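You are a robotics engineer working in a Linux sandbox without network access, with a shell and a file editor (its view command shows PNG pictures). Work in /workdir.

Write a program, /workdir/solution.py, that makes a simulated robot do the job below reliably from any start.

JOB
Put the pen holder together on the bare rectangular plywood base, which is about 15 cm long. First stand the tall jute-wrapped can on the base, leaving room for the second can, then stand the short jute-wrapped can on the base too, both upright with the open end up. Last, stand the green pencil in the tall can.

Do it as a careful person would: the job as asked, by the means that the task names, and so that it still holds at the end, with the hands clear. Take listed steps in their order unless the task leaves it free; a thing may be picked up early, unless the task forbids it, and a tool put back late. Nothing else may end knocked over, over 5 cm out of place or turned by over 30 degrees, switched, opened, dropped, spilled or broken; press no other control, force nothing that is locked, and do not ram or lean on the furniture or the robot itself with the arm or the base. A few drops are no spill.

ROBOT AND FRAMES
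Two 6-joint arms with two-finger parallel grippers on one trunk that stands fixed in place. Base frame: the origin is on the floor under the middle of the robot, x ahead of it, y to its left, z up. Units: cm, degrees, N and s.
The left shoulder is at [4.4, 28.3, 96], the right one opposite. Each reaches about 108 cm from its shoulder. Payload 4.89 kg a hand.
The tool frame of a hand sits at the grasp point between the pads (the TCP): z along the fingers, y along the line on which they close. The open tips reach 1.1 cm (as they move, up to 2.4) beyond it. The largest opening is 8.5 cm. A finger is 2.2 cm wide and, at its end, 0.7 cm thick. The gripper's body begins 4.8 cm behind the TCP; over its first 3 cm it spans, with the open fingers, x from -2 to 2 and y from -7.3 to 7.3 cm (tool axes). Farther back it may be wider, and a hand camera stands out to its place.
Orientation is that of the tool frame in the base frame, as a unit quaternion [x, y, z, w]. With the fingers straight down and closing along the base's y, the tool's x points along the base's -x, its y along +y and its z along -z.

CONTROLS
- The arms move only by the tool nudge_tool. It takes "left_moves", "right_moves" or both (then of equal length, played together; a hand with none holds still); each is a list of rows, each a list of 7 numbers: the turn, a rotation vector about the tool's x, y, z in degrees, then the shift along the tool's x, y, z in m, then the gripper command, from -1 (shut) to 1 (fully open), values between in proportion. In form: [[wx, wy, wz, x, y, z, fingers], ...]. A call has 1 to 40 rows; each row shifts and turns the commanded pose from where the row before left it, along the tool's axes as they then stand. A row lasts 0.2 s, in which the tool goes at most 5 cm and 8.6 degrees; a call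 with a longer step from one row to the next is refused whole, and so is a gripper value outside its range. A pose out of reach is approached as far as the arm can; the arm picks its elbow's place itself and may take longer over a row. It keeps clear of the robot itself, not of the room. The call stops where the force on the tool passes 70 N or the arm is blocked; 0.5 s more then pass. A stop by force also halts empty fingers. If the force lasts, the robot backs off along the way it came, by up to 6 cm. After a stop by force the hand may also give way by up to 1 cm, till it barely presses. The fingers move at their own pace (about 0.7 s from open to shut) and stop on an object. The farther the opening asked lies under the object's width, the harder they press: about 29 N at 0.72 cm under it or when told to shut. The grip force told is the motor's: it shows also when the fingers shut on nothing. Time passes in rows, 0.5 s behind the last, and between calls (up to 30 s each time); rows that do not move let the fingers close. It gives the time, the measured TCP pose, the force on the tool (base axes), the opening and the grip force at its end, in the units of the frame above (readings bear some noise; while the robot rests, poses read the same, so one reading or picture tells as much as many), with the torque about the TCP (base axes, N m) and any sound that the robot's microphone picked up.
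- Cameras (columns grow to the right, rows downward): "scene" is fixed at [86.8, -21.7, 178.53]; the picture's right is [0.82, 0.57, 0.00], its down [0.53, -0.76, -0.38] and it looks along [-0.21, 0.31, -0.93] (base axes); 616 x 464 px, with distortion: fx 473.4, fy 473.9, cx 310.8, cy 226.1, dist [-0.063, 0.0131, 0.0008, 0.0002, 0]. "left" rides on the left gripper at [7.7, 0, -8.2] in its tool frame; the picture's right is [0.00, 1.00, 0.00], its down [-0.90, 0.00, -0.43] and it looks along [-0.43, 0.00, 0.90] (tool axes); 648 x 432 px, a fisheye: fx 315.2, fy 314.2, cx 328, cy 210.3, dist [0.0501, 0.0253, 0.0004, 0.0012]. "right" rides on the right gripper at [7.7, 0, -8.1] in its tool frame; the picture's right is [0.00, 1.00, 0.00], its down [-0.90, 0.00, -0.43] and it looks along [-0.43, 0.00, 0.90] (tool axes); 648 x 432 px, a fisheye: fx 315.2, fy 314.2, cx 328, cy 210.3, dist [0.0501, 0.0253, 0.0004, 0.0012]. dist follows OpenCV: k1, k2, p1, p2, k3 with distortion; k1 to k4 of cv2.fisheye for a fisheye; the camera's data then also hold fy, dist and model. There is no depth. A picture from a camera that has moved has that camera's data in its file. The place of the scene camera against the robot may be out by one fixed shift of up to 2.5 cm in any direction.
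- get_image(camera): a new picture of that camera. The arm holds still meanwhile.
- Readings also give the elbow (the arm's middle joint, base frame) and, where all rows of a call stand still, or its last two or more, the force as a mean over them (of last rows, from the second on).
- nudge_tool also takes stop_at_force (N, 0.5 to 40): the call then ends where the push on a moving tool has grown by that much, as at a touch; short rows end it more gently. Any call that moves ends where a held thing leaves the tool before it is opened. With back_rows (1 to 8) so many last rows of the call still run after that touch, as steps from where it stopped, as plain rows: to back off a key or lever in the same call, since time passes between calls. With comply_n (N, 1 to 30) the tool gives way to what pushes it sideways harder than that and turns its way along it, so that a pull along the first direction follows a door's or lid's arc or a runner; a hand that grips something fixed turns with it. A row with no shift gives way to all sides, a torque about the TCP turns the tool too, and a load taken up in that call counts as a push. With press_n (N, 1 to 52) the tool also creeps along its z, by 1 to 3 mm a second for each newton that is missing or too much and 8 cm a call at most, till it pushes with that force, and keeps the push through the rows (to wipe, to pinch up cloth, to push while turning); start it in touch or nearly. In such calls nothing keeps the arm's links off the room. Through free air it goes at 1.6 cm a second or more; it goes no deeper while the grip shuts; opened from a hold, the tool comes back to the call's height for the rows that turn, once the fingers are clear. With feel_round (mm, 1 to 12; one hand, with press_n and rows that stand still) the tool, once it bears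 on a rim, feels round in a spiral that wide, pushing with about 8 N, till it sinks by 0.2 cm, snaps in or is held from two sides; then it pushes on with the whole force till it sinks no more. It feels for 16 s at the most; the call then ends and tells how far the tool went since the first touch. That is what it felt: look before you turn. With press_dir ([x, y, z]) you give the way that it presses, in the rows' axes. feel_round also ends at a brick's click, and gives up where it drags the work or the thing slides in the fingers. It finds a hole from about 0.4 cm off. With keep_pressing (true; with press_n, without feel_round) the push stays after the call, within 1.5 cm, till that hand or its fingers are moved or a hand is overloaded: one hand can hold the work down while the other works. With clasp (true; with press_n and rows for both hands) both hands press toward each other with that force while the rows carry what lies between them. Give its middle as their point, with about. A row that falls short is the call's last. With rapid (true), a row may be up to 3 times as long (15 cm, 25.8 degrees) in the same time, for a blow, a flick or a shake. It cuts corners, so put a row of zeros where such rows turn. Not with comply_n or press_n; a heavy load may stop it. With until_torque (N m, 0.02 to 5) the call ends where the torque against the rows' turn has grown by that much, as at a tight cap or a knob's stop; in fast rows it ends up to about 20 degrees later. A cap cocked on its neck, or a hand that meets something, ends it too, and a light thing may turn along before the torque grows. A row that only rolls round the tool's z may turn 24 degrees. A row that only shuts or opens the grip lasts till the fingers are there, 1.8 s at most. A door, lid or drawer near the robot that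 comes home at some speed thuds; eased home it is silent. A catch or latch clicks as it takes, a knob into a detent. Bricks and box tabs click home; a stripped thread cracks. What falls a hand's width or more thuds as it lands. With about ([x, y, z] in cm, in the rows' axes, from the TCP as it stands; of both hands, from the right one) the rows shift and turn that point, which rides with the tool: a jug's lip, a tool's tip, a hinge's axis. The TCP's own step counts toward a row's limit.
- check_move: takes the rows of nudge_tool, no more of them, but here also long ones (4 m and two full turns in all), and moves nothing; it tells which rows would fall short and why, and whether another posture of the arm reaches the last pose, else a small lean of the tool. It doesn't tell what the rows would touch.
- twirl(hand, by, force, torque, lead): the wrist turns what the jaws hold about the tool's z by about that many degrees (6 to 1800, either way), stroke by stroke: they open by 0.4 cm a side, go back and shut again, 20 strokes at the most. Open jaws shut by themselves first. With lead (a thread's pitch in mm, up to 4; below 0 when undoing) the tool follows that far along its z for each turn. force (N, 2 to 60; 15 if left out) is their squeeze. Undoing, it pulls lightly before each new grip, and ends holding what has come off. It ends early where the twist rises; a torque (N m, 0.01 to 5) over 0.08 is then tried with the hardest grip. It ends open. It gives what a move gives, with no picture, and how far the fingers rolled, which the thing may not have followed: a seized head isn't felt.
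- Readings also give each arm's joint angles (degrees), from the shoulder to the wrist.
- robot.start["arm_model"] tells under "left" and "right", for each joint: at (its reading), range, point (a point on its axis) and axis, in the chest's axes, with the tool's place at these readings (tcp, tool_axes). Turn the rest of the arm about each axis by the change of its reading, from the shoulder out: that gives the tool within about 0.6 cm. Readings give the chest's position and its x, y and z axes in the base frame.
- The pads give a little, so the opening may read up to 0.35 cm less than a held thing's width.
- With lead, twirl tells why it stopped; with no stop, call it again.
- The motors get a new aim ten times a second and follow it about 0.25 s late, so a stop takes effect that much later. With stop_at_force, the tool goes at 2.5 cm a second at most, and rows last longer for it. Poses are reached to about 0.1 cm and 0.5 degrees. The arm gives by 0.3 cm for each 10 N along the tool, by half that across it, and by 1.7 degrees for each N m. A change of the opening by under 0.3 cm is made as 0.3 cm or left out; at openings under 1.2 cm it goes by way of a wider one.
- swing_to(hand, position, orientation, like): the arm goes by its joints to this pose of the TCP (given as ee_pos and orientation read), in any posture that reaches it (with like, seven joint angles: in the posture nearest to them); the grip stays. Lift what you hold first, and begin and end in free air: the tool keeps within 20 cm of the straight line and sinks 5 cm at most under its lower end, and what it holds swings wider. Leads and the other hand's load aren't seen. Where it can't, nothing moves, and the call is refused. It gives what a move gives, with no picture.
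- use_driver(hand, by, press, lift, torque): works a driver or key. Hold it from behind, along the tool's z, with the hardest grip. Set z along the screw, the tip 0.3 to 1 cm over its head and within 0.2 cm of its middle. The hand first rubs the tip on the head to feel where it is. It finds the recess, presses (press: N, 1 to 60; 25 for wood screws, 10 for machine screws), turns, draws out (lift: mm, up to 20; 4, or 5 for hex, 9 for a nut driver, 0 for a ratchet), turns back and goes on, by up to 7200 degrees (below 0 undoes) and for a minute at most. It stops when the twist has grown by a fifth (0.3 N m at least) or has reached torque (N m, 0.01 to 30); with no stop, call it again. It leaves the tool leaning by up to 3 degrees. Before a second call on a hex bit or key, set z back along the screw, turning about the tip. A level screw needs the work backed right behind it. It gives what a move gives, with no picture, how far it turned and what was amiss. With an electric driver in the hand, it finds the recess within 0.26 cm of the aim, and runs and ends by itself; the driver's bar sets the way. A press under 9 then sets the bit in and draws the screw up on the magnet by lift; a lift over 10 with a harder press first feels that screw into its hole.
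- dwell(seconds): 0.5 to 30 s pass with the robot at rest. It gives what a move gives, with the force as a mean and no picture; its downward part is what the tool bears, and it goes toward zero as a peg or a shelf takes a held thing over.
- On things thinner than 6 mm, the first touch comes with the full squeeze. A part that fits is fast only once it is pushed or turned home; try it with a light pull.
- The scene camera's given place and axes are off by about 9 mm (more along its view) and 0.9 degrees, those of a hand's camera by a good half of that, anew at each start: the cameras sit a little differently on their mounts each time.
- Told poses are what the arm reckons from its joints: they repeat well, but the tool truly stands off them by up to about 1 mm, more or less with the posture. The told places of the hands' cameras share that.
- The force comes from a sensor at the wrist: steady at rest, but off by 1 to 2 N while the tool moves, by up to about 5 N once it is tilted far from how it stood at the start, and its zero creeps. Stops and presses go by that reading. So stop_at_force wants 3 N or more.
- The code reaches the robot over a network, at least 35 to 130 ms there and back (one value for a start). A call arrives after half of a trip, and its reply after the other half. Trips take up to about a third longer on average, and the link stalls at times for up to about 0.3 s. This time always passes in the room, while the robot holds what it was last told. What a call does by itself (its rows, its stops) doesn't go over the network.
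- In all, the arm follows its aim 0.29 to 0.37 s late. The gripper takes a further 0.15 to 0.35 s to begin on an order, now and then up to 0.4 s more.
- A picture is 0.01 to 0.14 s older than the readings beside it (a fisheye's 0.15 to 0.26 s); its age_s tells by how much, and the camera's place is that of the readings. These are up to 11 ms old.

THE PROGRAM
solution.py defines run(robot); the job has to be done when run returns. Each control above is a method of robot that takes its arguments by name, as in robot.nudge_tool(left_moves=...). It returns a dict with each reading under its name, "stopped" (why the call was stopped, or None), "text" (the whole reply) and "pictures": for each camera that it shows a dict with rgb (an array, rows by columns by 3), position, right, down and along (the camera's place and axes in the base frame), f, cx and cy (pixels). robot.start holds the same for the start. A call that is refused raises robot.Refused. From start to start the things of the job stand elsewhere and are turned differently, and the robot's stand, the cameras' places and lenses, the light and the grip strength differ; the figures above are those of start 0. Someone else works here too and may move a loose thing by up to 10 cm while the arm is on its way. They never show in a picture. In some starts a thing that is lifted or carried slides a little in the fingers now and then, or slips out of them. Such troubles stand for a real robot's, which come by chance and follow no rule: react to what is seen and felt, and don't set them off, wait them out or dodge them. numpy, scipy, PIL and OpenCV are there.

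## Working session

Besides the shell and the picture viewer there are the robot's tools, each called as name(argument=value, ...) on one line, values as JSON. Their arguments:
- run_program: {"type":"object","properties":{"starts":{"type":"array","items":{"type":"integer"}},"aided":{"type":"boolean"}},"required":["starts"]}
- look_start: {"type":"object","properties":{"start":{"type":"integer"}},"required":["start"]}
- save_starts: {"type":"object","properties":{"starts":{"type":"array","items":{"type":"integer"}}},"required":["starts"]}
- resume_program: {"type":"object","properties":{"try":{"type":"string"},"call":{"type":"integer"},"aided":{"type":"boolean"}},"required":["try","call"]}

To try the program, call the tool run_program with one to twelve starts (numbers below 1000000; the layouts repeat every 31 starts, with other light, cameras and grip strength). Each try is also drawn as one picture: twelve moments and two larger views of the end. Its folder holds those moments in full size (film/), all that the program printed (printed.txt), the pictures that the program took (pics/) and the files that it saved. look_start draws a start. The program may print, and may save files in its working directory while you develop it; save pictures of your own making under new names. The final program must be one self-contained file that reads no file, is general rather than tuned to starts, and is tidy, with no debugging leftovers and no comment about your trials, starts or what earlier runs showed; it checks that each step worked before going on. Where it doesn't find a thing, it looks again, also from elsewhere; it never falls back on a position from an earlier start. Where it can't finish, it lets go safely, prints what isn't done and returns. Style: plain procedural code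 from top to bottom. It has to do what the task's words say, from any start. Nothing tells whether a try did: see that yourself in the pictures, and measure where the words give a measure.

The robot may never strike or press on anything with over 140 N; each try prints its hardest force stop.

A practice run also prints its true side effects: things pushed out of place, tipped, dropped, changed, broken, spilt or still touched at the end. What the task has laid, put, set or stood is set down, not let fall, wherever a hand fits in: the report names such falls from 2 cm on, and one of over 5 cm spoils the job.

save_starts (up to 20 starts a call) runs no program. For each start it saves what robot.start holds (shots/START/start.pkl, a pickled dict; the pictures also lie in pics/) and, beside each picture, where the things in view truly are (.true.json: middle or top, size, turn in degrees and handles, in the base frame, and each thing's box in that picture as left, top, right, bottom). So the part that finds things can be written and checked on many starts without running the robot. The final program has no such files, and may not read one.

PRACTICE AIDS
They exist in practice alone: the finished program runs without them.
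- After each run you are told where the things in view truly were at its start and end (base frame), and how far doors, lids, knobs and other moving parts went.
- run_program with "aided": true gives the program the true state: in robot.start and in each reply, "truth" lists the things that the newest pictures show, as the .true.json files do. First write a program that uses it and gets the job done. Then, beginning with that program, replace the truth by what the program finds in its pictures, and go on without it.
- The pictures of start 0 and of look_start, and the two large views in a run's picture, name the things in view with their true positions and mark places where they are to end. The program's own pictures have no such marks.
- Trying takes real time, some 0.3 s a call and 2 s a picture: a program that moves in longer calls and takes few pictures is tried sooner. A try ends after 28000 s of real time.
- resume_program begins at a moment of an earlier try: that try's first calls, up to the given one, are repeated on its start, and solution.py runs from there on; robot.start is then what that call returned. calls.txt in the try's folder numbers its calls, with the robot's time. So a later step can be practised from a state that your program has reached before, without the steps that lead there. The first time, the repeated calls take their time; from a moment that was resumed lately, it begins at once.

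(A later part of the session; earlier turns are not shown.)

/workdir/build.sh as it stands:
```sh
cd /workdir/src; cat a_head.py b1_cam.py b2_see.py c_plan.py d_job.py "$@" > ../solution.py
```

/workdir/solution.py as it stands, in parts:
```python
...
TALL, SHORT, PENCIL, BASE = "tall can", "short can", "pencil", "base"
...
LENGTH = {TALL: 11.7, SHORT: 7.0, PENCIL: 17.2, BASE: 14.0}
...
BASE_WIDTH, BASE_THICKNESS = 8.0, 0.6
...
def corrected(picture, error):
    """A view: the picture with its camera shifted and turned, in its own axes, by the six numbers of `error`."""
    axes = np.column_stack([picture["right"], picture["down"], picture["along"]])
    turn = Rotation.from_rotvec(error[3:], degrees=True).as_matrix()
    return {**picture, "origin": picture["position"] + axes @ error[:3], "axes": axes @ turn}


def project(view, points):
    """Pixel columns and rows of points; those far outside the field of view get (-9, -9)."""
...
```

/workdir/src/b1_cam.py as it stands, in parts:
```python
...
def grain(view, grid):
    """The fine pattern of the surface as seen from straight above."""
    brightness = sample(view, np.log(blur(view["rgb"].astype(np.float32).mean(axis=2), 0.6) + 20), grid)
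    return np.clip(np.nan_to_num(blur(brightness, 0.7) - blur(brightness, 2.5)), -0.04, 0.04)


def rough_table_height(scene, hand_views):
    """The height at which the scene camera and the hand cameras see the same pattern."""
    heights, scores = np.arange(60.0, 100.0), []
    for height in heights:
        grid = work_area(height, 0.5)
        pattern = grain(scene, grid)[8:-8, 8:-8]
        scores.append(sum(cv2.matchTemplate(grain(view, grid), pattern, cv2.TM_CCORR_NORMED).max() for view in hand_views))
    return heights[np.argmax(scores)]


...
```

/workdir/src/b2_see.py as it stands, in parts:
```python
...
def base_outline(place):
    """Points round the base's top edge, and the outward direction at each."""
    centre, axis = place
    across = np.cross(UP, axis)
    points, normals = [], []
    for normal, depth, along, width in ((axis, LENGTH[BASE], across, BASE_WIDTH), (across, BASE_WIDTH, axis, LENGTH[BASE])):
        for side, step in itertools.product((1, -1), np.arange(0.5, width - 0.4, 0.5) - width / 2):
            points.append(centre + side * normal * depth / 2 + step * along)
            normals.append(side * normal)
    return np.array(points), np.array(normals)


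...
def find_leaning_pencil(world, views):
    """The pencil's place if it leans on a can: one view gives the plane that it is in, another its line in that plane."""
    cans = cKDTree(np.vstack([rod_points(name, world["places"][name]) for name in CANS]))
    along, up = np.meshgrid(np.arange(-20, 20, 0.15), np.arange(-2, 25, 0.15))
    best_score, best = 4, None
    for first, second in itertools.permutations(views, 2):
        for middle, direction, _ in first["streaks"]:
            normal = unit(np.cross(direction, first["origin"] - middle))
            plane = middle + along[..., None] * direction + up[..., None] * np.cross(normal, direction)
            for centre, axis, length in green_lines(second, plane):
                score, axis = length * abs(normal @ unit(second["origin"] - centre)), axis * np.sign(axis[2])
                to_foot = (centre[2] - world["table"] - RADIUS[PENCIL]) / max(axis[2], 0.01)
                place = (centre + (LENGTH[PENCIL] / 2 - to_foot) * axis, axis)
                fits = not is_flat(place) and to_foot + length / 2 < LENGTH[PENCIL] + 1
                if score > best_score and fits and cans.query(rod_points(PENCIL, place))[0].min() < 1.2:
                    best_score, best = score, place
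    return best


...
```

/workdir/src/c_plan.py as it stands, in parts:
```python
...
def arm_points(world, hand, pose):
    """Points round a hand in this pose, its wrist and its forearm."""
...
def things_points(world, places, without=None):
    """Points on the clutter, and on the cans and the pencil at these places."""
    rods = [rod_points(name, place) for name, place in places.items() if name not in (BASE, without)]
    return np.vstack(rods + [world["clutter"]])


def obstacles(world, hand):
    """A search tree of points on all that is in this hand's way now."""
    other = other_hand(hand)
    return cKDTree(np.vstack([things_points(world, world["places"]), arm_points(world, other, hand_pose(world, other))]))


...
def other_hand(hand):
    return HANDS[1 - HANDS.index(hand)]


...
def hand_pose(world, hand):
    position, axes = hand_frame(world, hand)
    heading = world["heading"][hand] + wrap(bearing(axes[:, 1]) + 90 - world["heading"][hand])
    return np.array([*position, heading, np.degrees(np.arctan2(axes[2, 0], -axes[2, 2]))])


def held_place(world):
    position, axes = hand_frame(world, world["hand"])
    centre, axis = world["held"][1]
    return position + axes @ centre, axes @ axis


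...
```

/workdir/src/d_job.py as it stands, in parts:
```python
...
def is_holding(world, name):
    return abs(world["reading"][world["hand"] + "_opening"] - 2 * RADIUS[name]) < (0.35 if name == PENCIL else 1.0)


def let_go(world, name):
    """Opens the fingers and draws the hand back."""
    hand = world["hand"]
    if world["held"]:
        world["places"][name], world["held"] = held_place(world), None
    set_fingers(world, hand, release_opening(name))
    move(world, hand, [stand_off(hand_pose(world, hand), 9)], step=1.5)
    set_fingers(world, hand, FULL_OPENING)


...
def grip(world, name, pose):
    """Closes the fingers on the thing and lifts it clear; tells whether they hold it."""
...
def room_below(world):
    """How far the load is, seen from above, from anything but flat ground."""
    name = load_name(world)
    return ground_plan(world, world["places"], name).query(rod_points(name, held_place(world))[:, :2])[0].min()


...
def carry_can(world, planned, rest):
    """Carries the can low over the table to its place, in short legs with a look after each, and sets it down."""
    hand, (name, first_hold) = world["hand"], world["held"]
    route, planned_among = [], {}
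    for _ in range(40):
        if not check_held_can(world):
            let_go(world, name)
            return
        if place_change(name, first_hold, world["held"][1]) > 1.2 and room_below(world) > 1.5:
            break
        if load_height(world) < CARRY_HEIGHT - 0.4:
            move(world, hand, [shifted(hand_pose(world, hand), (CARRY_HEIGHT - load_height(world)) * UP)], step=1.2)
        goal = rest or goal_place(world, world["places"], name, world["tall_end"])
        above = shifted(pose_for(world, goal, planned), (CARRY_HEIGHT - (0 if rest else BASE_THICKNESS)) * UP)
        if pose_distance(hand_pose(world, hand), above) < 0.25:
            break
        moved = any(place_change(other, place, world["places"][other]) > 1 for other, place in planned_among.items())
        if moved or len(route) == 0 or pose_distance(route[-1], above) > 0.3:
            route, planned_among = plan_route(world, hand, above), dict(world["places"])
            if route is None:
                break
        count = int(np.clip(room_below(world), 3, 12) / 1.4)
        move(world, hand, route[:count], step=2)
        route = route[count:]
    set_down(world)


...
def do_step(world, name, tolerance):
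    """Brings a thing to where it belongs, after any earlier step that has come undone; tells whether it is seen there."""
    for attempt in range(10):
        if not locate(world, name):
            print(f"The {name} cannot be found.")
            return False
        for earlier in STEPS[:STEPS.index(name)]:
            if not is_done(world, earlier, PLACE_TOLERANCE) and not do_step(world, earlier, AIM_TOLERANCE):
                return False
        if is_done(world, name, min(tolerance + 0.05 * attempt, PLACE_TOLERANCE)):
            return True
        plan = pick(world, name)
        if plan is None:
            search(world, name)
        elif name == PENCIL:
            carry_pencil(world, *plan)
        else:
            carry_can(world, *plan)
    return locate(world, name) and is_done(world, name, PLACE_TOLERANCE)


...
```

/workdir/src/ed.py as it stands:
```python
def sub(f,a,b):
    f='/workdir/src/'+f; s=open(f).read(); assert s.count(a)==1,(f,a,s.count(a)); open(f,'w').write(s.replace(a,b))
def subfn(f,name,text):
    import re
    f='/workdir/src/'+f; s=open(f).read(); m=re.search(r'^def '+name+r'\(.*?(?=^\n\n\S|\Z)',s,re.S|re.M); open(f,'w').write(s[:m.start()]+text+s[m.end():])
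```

```bash
cd /workdir/src; python - <<'E'
from ed import *
sub('b1_cam.py','''        scores.append(sum(cv2.matchTemplate(grain(view, grid), pattern, cv2.TM_CCORR_NORMED).max() for view in hand_views))
''','''        scores.append(sum(cv2.matchTemplate(grain(view, grid), pattern, cv2.TM_CCORR_NORMED).max()
                          for view in hand_views))
''')
sub('b2_see.py','''    for normal, depth, along, width in ((axis, LENGTH[BASE], across, BASE_WIDTH), (across, BASE_WIDTH, axis, LENGTH[BASE])):
''','''    for (normal, depth), (along, width) in itertools.permutations([(axis, LENGTH[BASE]), (across, BASE_WIDTH)]):
''')
sub('b2_see.py','one view gives the plane that it is in, another its line in that plane.','one view gives the plane it is in, another its line in that plane.')
sub('c_plan.py','''    other = other_hand(hand)
    return cKDTree(np.vstack([things_points(world, world["places"]), arm_points(world, other, hand_pose(world, other))]))
''','''    other_arm = arm_points(world, other_hand(hand), hand_pose(world, other_hand(hand)))
    return cKDTree(np.vstack([things_points(world, world["places"]), other_arm]))
''')
sub('d_job.py','Brings a thing to where it belongs, after any earlier step that has come undone; tells whether it is seen there.','Brings a thing to its place, after any earlier step that has come undone; tells whether it is seen there.')
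sub('d_job.py','''    hand = world["hand"]
    if world["held"]:
        world["places"][name], world["held"] = held_place(world), None
''','''    hand = world["hand"]
    if not is_holding(world, name):
        print(f"The {name} has slipped out of the fingers." if world["held"] else f"The fingers missed the {name}.")
    if world["held"]:
        world["places"][name], world["held"] = held_place(world), None
''')
sub('d_job.py','''room_below(world) > 1.5:
            break
''','''room_below(world) > 1.5:
            print(f"The {name} has slid in the fingers and is set down for a new grip.")
            break
''')
E
cd /workdir; sh build.sh; awk 'length > 120' solution.py; python -c "import solution"; grep -n "truth\|open(\|pickle\|debug\|start [0-9]" solution.py; wc -l solution.py; sed -n 112,125p runs/018_start74/trace.txt | cut -c1-220; python - <<'E'
import re
s=open('/workdir/solution.py').read()
print(len(re.findall(r'\n\n\n\n',s)), [m.start() for m in re.finditer(r'[^\n]\n(\n)?def ',s) if not s[:m.start()+1].splitlines()[-1].startswith('#')])
E
```

```text
1384 solution.py
#158 lower_to_touch (left [ 73.92  12.97  80.7  262.66 -25.  ]) -> None 
  #160 t=215.9 set_fingers<grip<g<pick<do_step<g<do_job: TRUE pencil ([74.6, 17.3, 78.4], 82.0, 25) [77.9, 78.9] in left [-3.1  -0.01  4.09] open 0.66
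  #161 t=217.4 move<grip<g<pick<do_step<g<do_job: TRUE pencil ([74.5, 17.3, 80.4], 82.0, 25) [79.9, 80.9] in left [-3.09  0.03  4.09] open 0.66
#161 grip (pencil [ 73.92  12.97  80.7  262.66 -25.  ]) -> True ([-3.65  0.    4.4 ] [ 0.91 -0.   -0.42])
  #162 STOP move<travel<g<bring_pencil_over<carry_pencil<do_step<g<do_job stopped in row 5 (left hand): the held thing left the tool; the commanded pose is now the measured one
  #162 t=218.9 move<travel<g<bring_pencil_over<carry_pencil<do_step<g<do_job: TRUE pencil ([75.0, 17.7, 78.4], 84.0, 18) [77.9, 78.9] in left [-0.6   3.24  9.94] open 0.0
#162 travel (left [ 94.35  13.7  107.03 315.    65.19]) -> False 
#165 let_go (pencil) -> None 
#169 look (scene left right) -> {'short can', 'pencil', 'base', 'tall can'}  ERR pencil [ 0.12  0.47 -0.05]
#173 look (scene left) -> {'short can', 'pencil', 'base', 'tall can'}  ERR pencil [ 0.12  0.47 -0.05]
#179 look (scene right) -> {'short can', 'pencil', 'tall can'}  ERR pencil [ 0.12  0.47 -0.05]
#184 look (scene left) -> {'short can', 'pencil', 'tall can'}  ERR pencil [ 0.12  0.47 -0.05]
#188 look (scene left) -> {'short can', 'pencil', 'base', 'tall can'}  ERR pencil [ 0.12  0.47 -0.05]
#192 look (scene left) -> {'short can', 'pencil', 'base', 'tall can'}  ERR pencil [ 0.12  0.47 -0.05]
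0 []
```

run_program(starts=[126,127,128,129])

```text
start 126: the program ran to its end; ended at 314 s after 216 calls; force stops 0; side effects: none; picture: runs/019_start126/film.png
truly, at the start (base frame, cm): tall jute-wrapped can middle [104.0, 11.3, 83.8], turned -165.0 degrees; plywood base middle [97.0, -13.1, 78.3], turned -70.0 degrees; short jute-wrapped can middle [72.1, -9.8, 81.5], turned 100.0 degrees; pencil middle [66.1, 13.9, 78.4], turned -97.0 degrees
truly, at the end (base frame, cm): tall jute-wrapped can middle [95.8, -9.8, 84.4], turned -172.0 degrees; plywood base middle [97.0, -13.1, 78.3], turned -70.0 degrees; short jute-wrapped can middle [98.0, -16.1, 82.1], turned 107.0 degrees; pencil middle [95.7, -8.1, 88.1], turned 109.0 degrees
truly, parts that move: glue gun trigger turns from 0 (shut) to 24 (open) degrees: -0 at the start, -0 to -0 on the way, -0 at the end; loaded hot glue stick slides from 0 (shut) to 46 (open) mm: 0 at the start, 0 to 0 on the way, 0 at the end
The pencil has slipped out of the fingers.
Done: both cans stand on the base and the pencil stands in the tall can.

start 127: the program ran to its end; ended at 233 s after 173 calls; force stops 0; side effects: none; picture: runs/019_start127/film.png
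truly, at the start (base frame, cm): tall jute-wrapped can middle [73.7, 0.8, 83.8], turned -92.0 degrees; plywood base middle [83.8, -9.9, 78.3], turned -157.0 degrees; short jute-wrapped can middle [108.8, -21.5, 81.5], turned 140.0 degrees; pencil middle [77.3, 21.0, 78.4], turned -111.0 degrees
truly, at the end (base frame, cm): tall jute-wrapped can middle [87.0, -8.4, 84.4], turned -93.0 degrees; plywood base middle [83.8, -9.9, 78.3], turned -157.0 degrees; short jute-wrapped can middle [81.1, -11.0, 82.1], turned 154.0 degrees; pencil middle [88.6, -8.5, 88.1], turned -1.0 degrees
truly, parts that move: glue gun trigger turns from 0 (shut) to 24 (open) degrees: -0 at the start, -0 to -0 on the way, -0 at the end; loaded hot glue stick slides from 0 (shut) to 46 (open) mm: 0 at the start, 0 to 0 on the way, 0 at the end
Done: both cans stand on the base and the pencil stands in the tall can.

start 128: the program ran to its end; ended at 251 s after 179 calls; force stops 0; side effects: none; picture: runs/019_start128/film.png
truly, at the start (base frame, cm): tall jute-wrapped can middle [76.1, 20.3, 83.8], turned 123.0 degrees; plywood base middle [82.5, 7.4, 78.3], turned -169.0 degrees; short jute-wrapped can middle [86.7, -24.0, 81.5], turned 176.0 degrees; pencil middle [97.5, -4.9, 78.4], turned -100.0 degrees
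truly, at the end (base frame, cm): tall jute-wrapped can middle [85.8, 8.2, 84.4], turned 124.0 degrees; plywood base middle [82.5, 7.4, 78.3], turned -169.0 degrees; short jute-wrapped can middle [79.5, 6.8, 82.1], turned -168.0 degrees; pencil middle [84.1, 8.3, 88.1], turned 177.0 degrees
truly, parts that move: glue gun trigger turns from 0 (shut) to 24 (open) degrees: -0 at the start, -0 to -0 on the way, -0 at the end; loaded hot glue stick slides from 0 (shut) to 46 (open) mm: 0 at the start, 0 to 0 on the way, 0 at the end
The short can has slid in the fingers and is set down for a new grip.
Done: both cans stand on the base and the pencil stands in the tall can.

start 129: the program ran to its end; ended at 225 s after 166 calls; force stops 0; side effects: none; picture: runs/019_start129/film.png
truly, at the start (base frame, cm): tall jute-wrapped can middle [81.4, 26.2, 83.8], turned -90.0 degrees; plywood base middle [91.5, -4.0, 78.3], turned -18.0 degrees; short jute-wrapped can middle [101.9, -18.0, 81.5], turned 8.0 degrees; pencil middle [75.5, -8.9, 78.4], turned -128.0 degrees
truly, at the end (base frame, cm): tall jute-wrapped can middle [94.7, -4.9, 84.4], turned -90.0 degrees; plywood base middle [91.5, -4.0, 78.3], turned -18.0 degrees; short jute-wrapped can middle [88.7, -3.0, 82.1], turned 8.0 degrees; pencil middle [94.6, -6.7, 88.1], turned -86.0 degrees
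truly, parts that move: glue gun trigger turns from 0 (shut) to 24 (open) degrees: -0 at the start, -0 to -0 on the way, -0 at the end; loaded hot glue stick slides from 0 (shut) to 46 (open) mm: 0 at the start, 0 to 0 on the way, 0 at the end
Done: both cans stand on the base and the pencil stands in the tall can.
```

run_program(starts=[20,21,22,23,24,25,26,27,28,29,30])

```text
start 20: the program ran to its end; ended at 209 s after 149 calls; force stops 0; side effects: none; picture: runs/020_start20/film.png
truly, at the start (base frame, cm): tall jute-wrapped can middle [98.7, 7.0, 83.8], turned -100.0 degrees; plywood base middle [85.2, 17.4, 78.3], turned 66.0 degrees; short jute-wrapped can middle [99.8, -2.5, 81.5], turned -111.0 degrees; pencil middle [74.9, 26.1, 78.4], turned -82.0 degrees
truly, at the end (base frame, cm): tall jute-wrapped can middle [86.7, 20.5, 84.4], turned -99.0 degrees; plywood base middle [85.2, 17.4, 78.3], turned 66.0 degrees; short jute-wrapped can middle [84.0, 14.5, 82.1], turned -96.0 degrees; pencil middle [85.6, 19.1, 88.1], turned 48.0 degrees
truly, parts that move: glue gun trigger turns from 0 (shut) to 24 (open) degrees: -0 at the start, -0 to -0 on the way, -0 at the end; loaded hot glue stick slides from 0 (shut) to 46 (open) mm: 0 at the start, 0 to 0 on the way, 0 at the end
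Done: both cans stand on the base and the pencil stands in the tall can.

start 21: the program ran to its end; ended at 284 s after 208 calls; force stops 0; side effects: none; picture: runs/020_start21/film.png
truly, at the start (base frame, cm): tall jute-wrapped can middle [79.8, 36.1, 83.8], turned 156.0 degrees; plywood base middle [96.9, 6.1, 78.3], turned 131.0 degrees; short jute-wrapped can middle [92.8, -8.7, 81.5], turned -167.0 degrees; pencil middle [74.4, 9.3, 78.4], turned 141.0 degrees
truly, at the end (base frame, cm): tall jute-wrapped can middle [99.2, 3.7, 84.4], turned 156.0 degrees; plywood base middle [96.9, 6.1, 78.3], turned 131.0 degrees; short jute-wrapped can middle [94.7, 8.7, 82.1], turned -167.0 degrees; pencil middle [99.0, 5.5, 88.1], turned 78.0 degrees
truly, parts that move: glue gun trigger turns from 0 (shut) to 24 (open) degrees: -0 at the start, -0 to -0 on the way, -0 at the end; loaded hot glue stick slides from 0 (shut) to 46 (open) mm: 0 at the start, 0 to 0 on the way, 0 at the end
The pencil has slipped out of the fingers.
Done: both cans stand on the base and the pencil stands in the tall can.

start 22: the program ran to its end; ended at 218 s after 157 calls; force stops 0; side effects: none; picture: runs/020_start22/film.png
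truly, at the start (base frame, cm): tall jute-wrapped can middle [83.4, 18.7, 83.8], turned -178.0 degrees; plywood base middle [101.2, -4.7, 78.3], turned -159.0 degrees; short jute-wrapped can middle [91.3, -20.5, 81.5], turned 144.0 degrees; pencil middle [81.8, 3.8, 78.4], turned -151.0 degrees
truly, at the end (base frame, cm): tall jute-wrapped can middle [104.2, -3.3, 84.4], turned 160.0 degrees; plywood base middle [101.2, -4.7, 78.3], turned -159.0 degrees; short jute-wrapped can middle [98.1, -5.8, 82.1], turned 144.0 degrees; pencil middle [103.5, -4.9, 88.1], turned -126.0 degrees
truly, parts that move: loaded hot glue stick slides from 0 (shut) to 46 (open) mm: 0 at the start, 0 to 0 on the way, 0 at the end; glue gun trigger turns from 0 (shut) to 24 (open) degrees: -0 at the start, -0 to -0 on the way, -0 at the end
Done: both cans stand on the base and the pencil stands in the tall can.

start 23: the program ran to its end; ended at 226 s after 158 calls; force stops 0; side effects: none; picture: runs/020_start23/film.png
truly, at the start (base frame, cm): tall jute-wrapped can middle [82.3, 31.6, 83.8], turned -8.0 degrees; plywood base middle [87.6, -4.4, 78.3], turned -129.0 degrees; short jute-wrapped can middle [107.9, -21.7, 81.5], turned -65.0 degrees; pencil middle [72.0, 21.4, 78.4], turned 105.0 degrees
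truly, at the end (base frame, cm): tall jute-wrapped can middle [89.8, -2.0, 84.4], turned -8.0 degrees; plywood base middle [87.6, -4.4, 78.3], turned -129.0 degrees; short jute-wrapped can middle [85.6, -6.7, 82.1], turned -50.0 degrees; pencil middle [88.6, -0.8, 88.1], turned -33.0 degrees
truly, parts that move: glue gun trigger turns from 0 (shut) to 24 (open) degrees: -0 at the start, -0 to -0 on the way, -0 at the end
Done: both cans stand on the base and the pencil stands in the tall can.

start 24: the program ran to its end; ended at 205 s after 148 calls; force stops 0; side effects: none; picture: runs/020_start24/film.png
truly, at the start (base frame, cm): tall jute-wrapped can middle [101.4, 17.3, 83.8], turned 89.0 degrees; plywood base middle [98.4, 5.6, 78.3], turned 23.0 degrees; short jute-wrapped can middle [85.7, -14.4, 81.5], turned 17.0 degrees; pencil middle [83.1, 20.2, 78.4], turned 40.0 degrees
truly, at the end (base frame, cm): tall jute-wrapped can middle [101.7, 7.0, 84.4], turned 90.0 degrees; plywood base middle [98.4, 5.6, 78.3], turned 23.0 degrees; short jute-wrapped can middle [95.5, 4.4, 82.1], turned 17.0 degrees; pencil middle [101.3, 5.5, 88.1], turned 72.0 degrees
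truly, parts that move: glue gun trigger turns from 0 (shut) to 24 (open) degrees: -0 at the start, -0 to -0 on the way, -0 at the end; loaded hot glue stick slides from 0 (shut) to 46 (open) mm: 0 at the start, 0 to 0 on the way, 0 at the end
Done: both cans stand on the base and the pencil stands in the tall can.

start 25: the program ran to its end; ended at 259 s after 188 calls; force stops 0; side effects: none; picture: runs/020_start25/film.png
truly, at the start (base frame, cm): tall jute-wrapped can middle [83.6, -3.7, 83.8], turned 103.0 degrees; plywood base middle [97.2, -2.4, 78.3], turned -83.0 degrees; short jute-wrapped can middle [74.0, -21.9, 81.5], turned -82.0 degrees; pencil middle [81.4, 18.6, 78.4], turned -156.0 degrees
truly, at the end (base frame, cm): tall jute-wrapped can middle [97.7, -5.6, 84.4], turned 103.0 degrees; plywood base middle [97.2, -2.4, 78.3], turned -83.0 degrees; short jute-wrapped can middle [96.8, 0.9, 82.1], turned -83.0 degrees; pencil middle [96.7, -7.0, 88.1], turned -124.0 degrees
truly, parts that move: glue gun trigger turns from 0 (shut) to 24 (open) degrees: -0 at the start, -0 to -0 on the way, -0 at the end; loaded hot glue stick slides from 0 (shut) to 46 (open) mm: 0 at the start, 0 to 0 on the way, 0 at the end
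The short can has slid in the fingers and is set down for a new grip.
Done: both cans stand on the base and the pencil stands in the tall can.

start 26: the program ran to its end; ended at 253 s after 192 calls; force stops 0; side effects: none; picture: runs/020_start26/film.png
truly, at the start (base frame, cm): tall jute-wrapped can middle [82.0, 7.3, 83.8], turned -75.0 degrees; plywood base middle [75.6, -24.1, 78.3], turned 91.0 degrees; short jute-wrapped can middle [91.7, -41.5, 81.5], turned 23.0 degrees; pencil middle [75.0, 15.2, 78.4], turned -103.0 degrees
truly, at the end (base frame, cm): tall jute-wrapped can middle [75.6, -20.8, 84.4], turned -79.0 degrees; plywood base middle [75.6, -24.1, 78.3], turned 91.0 degrees; short jute-wrapped can middle [75.4, -27.8, 82.1], turned 23.0 degrees; pencil middle [74.3, -19.6, 88.1], turned 118.0 degrees
truly, parts that move: glue gun trigger turns from 0 (shut) to 24 (open) degrees: -0 at the start, -0 to -0 on the way, -0 at the end; loaded hot glue stick slides from 0 (shut) to 46 (open) mm: 0 at the start, 0 to 0 on the way, 0 at the end
The tall can has slid in the fingers and is set down for a new grip.
Done: both cans stand on the base and the pencil stands in the tall can.

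start 27: the program ran to its end; ended at 212 s after 151 calls; force stops 0; side effects: none; picture: runs/020_start27/film.png
truly, at the start (base frame, cm): tall jute-wrapped can middle [75.6, 34.3, 83.8], turned 112.0 degrees; plywood base middle [89.0, 7.2, 78.3], turned -146.0 degrees; short jute-wrapped can middle [75.4, -4.0, 81.5], turned 93.0 degrees; pencil middle [66.3, 0.6, 78.4], turned 95.0 degrees
truly, at the end (base frame, cm): tall jute-wrapped can middle [91.7, 9.1, 84.4], turned 112.0 degrees; plywood base middle [89.0, 7.2, 78.3], turned -145.0 degrees; short jute-wrapped can middle [86.3, 5.3, 82.1], turned 93.0 degrees; pencil middle [93.2, 10.0, 88.1], turned 32.0 degrees
truly, parts that move: glue gun trigger turns from 0 (shut) to 24 (open) degrees: -0 at the start, -0 to -0 on the way, -0 at the end; loaded hot glue stick slides from 0 (shut) to 46 (open) mm: 0 at the start, 0 to 0 on the way, 0 at the end
Done: both cans stand on the base and the pencil stands in the tall can.

start 28: the program ran to its end; ended at 233 s after 168 calls; force stops 0; side effects: none; picture: runs/020_start28/film.png
truly, at the start (base frame, cm): tall jute-wrapped can middle [73.3, 10.3, 83.8], turned 72.0 degrees; plywood base middle [96.4, -16.5, 78.3], turned 2.0 degrees; short jute-wrapped can middle [78.9, -37.7, 81.5], turned 161.0 degrees; pencil middle [70.8, -5.7, 78.4], turned 15.0 degrees
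truly, at the end (base frame, cm): tall jute-wrapped can middle [99.6, -16.3, 84.4], turned 72.0 degrees; plywood base middle [96.4, -16.5, 78.3], turned 2.0 degrees; short jute-wrapped can middle [93.3, -16.5, 82.1], turned 173.0 degrees; pencil middle [100.2, -17.9, 88.1], turned 110.0 degrees
truly, parts that move: glue gun trigger turns from 0 (shut) to 24 (open) degrees: -0 at the start, -0 to -0 on the way, -0 at the end; loaded hot glue stick slides from 0 (shut) to 46 (open) mm: 0 at the start, 0 to 0 on the way, 0 at the end
Done: both cans stand on the base and the pencil stands in the tall can.

start 29: the program ran to its end; ended at 223 s after 158 calls; force stops 0; side effects: none; picture: runs/020_start29/film.png
truly, at the start (base frame, cm): tall jute-wrapped can middle [90.5, 20.1, 83.8], turned -16.0 degrees; plywood base middle [94.5, -10.4, 78.3], turned 144.0 degrees; short jute-wrapped can middle [74.5, -14.7, 81.5], turned 76.0 degrees; pencil middle [79.4, 25.8, 78.4], turned -60.0 degrees
truly, at the end (base frame, cm): tall jute-wrapped can middle [97.1, -12.3, 84.4], turned -16.0 degrees; plywood base middle [94.5, -10.4, 78.3], turned 143.0 degrees; short jute-wrapped can middle [91.8, -8.4, 82.1], turned 76.0 degrees; pencil middle [96.4, -13.8, 88.1], turned -112.0 degrees
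truly, parts that move: loaded hot glue stick slides from 0 (shut) to 46 (open) mm: 0 at the start, 0 to 0 on the way, 0 at the end; glue gun trigger turns from 0 (shut) to 24 (open) degrees: -0 at the start, -0 to -0 on the way, -0 at the end
Done: both cans stand on the base and the pencil stands in the tall can.

start 30: the program ran to its end; ended at 193 s after 143 calls; force stops 0; side effects: none; picture: runs/020_start30/film.png
truly, at the start (base frame, cm): tall jute-wrapped can middle [78.2, 32.1, 83.8], turned 158.0 degrees; plywood base middle [85.6, 8.5, 78.3], turned 26.0 degrees; short jute-wrapped can middle [84.0, -6.9, 81.5], turned -80.0 degrees; pencil middle [66.7, -10.6, 78.4], turned 101.0 degrees
truly, at the end (base frame, cm): tall jute-wrapped can middle [88.7, 9.9, 84.4], turned 159.0 degrees; plywood base middle [85.6, 8.5, 78.3], turned 26.0 degrees; short jute-wrapped can middle [82.9, 7.4, 82.1], turned -80.0 degrees; pencil middle [90.1, 8.8, 88.1], turned -34.0 degrees
truly, parts that move: loaded hot glue stick slides from 0 (shut) to 46 (open) mm: 0 at the start, 0 to 0 on the way, 0 at the end; glue gun trigger turns from 0 (shut) to 24 (open) degrees: -0 at the start, -0 to -0 on the way, -0 at the end
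Done: both cans stand on the base and the pencil stands in the tall can.
```

```bash
cd /workdir; cp solution.py solution_final_020.py; ls runs/020_start21 runs/020_start21/film; ls runs/020_start21/pics | tail -8; python - <<'E'
import numpy as np
E={20:((86.7,20.5),(85.2,17.4),66,(84.0,14.5),(85.6,19.1)),21:((99.2,3.7),(96.9,6.1),131,(94.7,8.7),(99.0,5.5)),22:((104.2,-3.3),(101.2,-4.7),-159,(98.1,-5.8),(103.5,-4.9)),23:((89.8,-2.0),(87.6,-4.4),-129,(85.6,-6.7),(88.6,-.8)),24:((101.7,7.0),(98.4,5.6),23,(95.5,4.4),(101.3,5.5)),25:((97.7,-5.6),(97.2,-2.4),-83,(96.8,.9),(96.7,-7.0)),26:((75.6,-20.8),(75.6,-24.1),91,(75.4,-27.8),(74.3,-19.6)),27:((91.7,9.1),(89,7.2),-145,(86.3,5.3),(93.2,10)),28:((99.6,-16.3),(96.4,-16.5),2,(93.3,-16.5),(100.2,-17.9)),29:((97.1,-12.3),(94.5,-10.4),143,(91.8,-8.4),(96.4,-13.8)),30:((88.7,9.9),(85.6,8.5),26,(82.9,7.4),(90.1,8.8))}
for s,(t,b,a,sh,p) in E.items():
    t,b,sh,p=map(np.array,(t,b,sh,p)); a=np.radians(a); u=np.array([np.cos(a),np.sin(a)]); v=np.array([-u[1],u[0]])
    m=lambda c,r:min(7-abs((c-b)@u)-r,4-abs((c-b)@v)-r)
    print(s,'edge margin tall %.2f short %.2f gap %.2f pencil off %.2f'%(m(t,2.85),m(sh,2.8),np.linalg.norm(t-sh)-5.65,np.linalg.norm(p-t)))
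E
grep -n -i "left the tool" runs/020_start21/calls.txt runs/019_start126/calls.txt | cut -c1-400; head -3 runs/020_start21/calls.txt | cut -c1-300
```

```text
runs/020_start21:
calls.txt
film
film.png
pics
printed.txt
solution.py

runs/020_start21/film:
00_0s.png
01_32s.png
02_46s.png
03_82s.png
04_92s.png
05_119s.png
06_141s.png
07_161s.png
08_191s.png
09_231s.png
10_257s.png
11_284s.png
219_left.json
219_left.png
227_scene.json
227_scene.png
228_left.json
228_left.png
229_right.json
229_right.png
20 edge margin tall 0.71 short 1.06 gap 0.93 pencil off 1.78
21 edge margin tall 0.83 short 0.79 gap 1.08 pencil off 1.81
22 edge margin tall 0.85 short 0.91 gap 0.94 pencil off 1.75
23 edge margin tall 0.90 short 1.09 gap 0.65 pencil off 1.70
24 edge margin tall 0.57 short 1.06 gap 1.07 pencil off 1.55
25 edge margin tall 0.91 short 0.88 gap 0.91 pencil off 1.72
26 edge margin tall 0.85 short 0.50 gap 1.35 pencil off 1.77
27 edge margin tall 0.85 short 0.90 gap 0.95 pencil off 1.75
28 edge margin tall 0.94 short 1.09 gap 0.65 pencil off 1.71
29 edge margin tall 0.93 short 0.84 gap 0.93 pencil off 1.66
30 edge margin tall 0.75 short 1.01 gap 0.67 pencil off 1.78
1 0.2 s get_image
2 2.9 s nudge_tool
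3 3.9 s dwell
```

View /workdir/runs/020_start21/film.png

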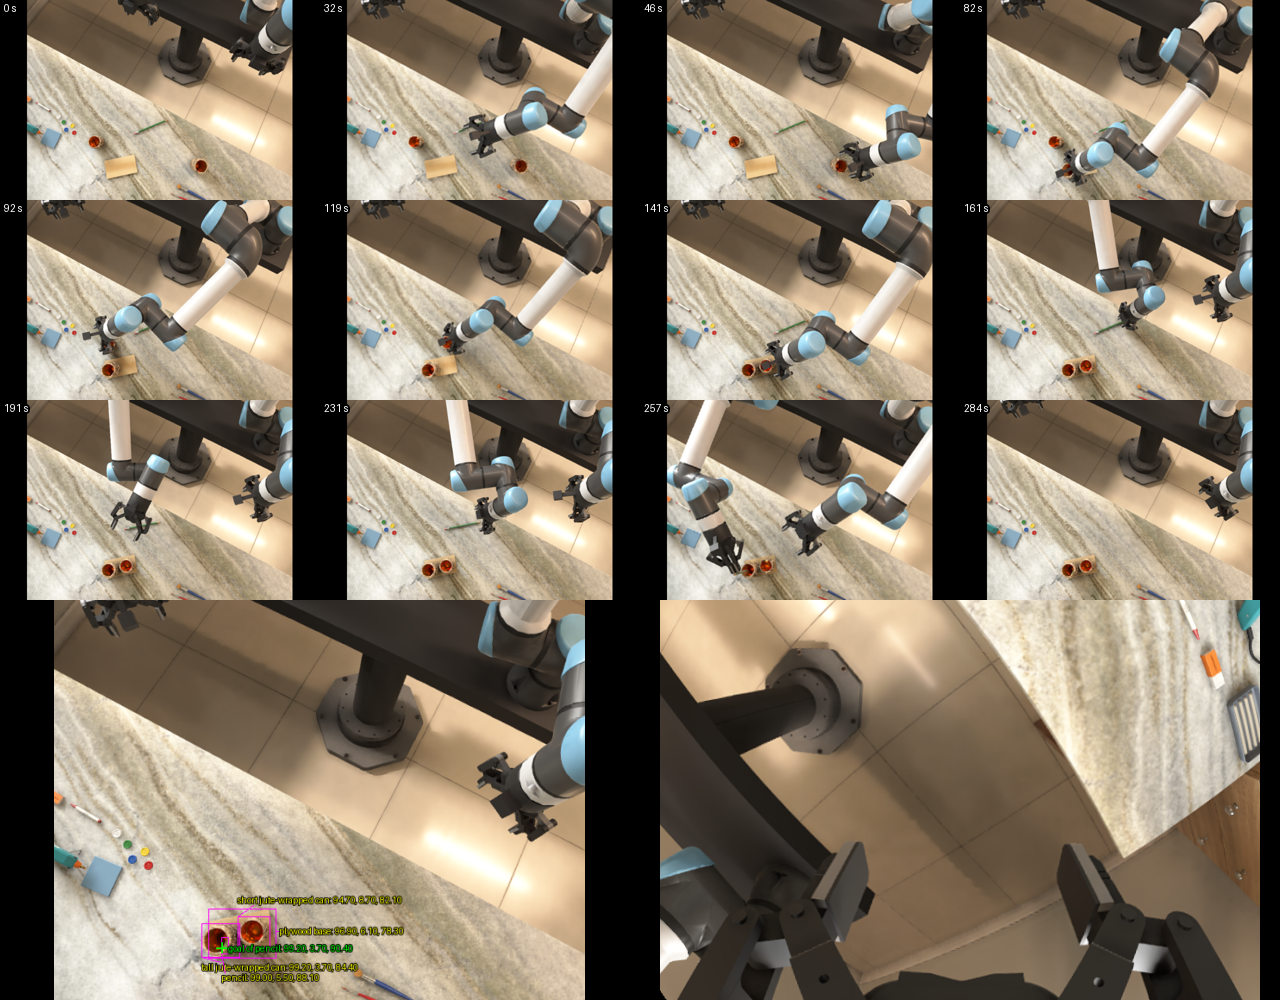

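```bash
cd /workdir; python - <<'E'
import glob,json,cv2,numpy as np
T={20:(86.7,20.5),21:(99.2,3.7),22:(104.2,-3.3),23:(89.8,-2),24:(101.7,7),25:(97.7,-5.6),26:(75.6,-20.8),27:(91.7,9.1),28:(99.6,-16.3),29:(97.1,-12.3),30:(88.7,9.9),126:(95.8,-9.8),127:(87,-8.4),128:(85.8,8.2),129:(94.7,-4.9)}
import solution as S
tiles=[]
for s,t in T.items():
    d=glob.glob(f'runs/0{"20" if s<100 else "19"}_start{s}')[0]
    fs=[f for f in sorted(glob.glob(d+'/pics/*.png')) if 'scene' not in f][-2:]
    p=np.array([*t,87.])
    js=[json.load(open(f[:-4]+'.json')) for f in fs]
    i=int(np.argmax([np.linalg.norm(np.array(j['position'])-p) for j in js]))
    v=S.corrected({k:(np.array(x) if isinstance(x,list) else x) for k,x in js[i].items()},np.zeros(6))
    c=S.project(v,p)
    im=cv2.getRectSubPix(cv2.imread(fs[i]),(270,270),tuple(map(float,c)))
    cv2.putText(im,str(s),(4,18),0,.6,(0,255,255),2); tiles.append(im)
cv2.imwrite('pics/final_ends.jpg',np.vstack([np.hstack(tiles[i:i+5]) for i in (0,5,10)]))
E
cmp solution.py runs/020_start21/solution.py && echo same
```

```text
same
```

View /workdir/pics/final_ends.jpg

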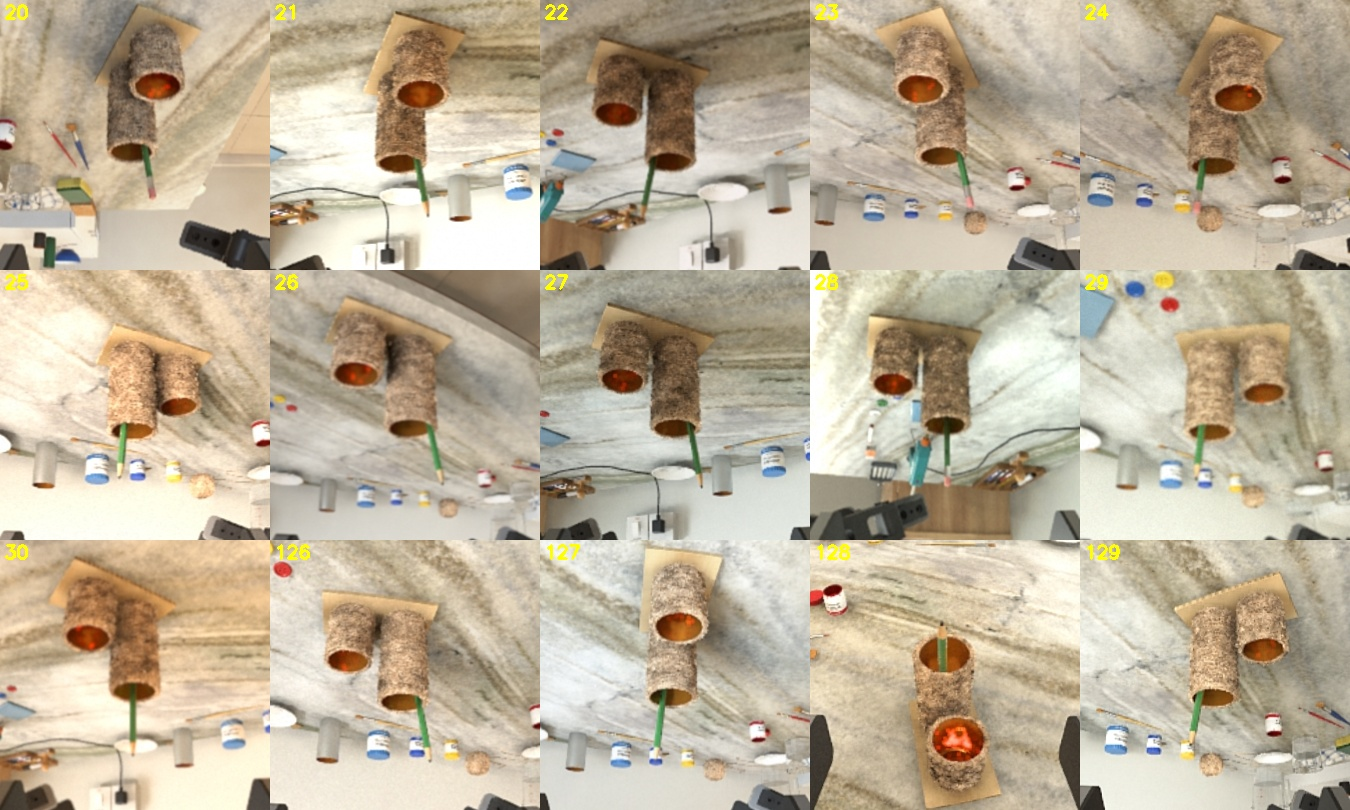

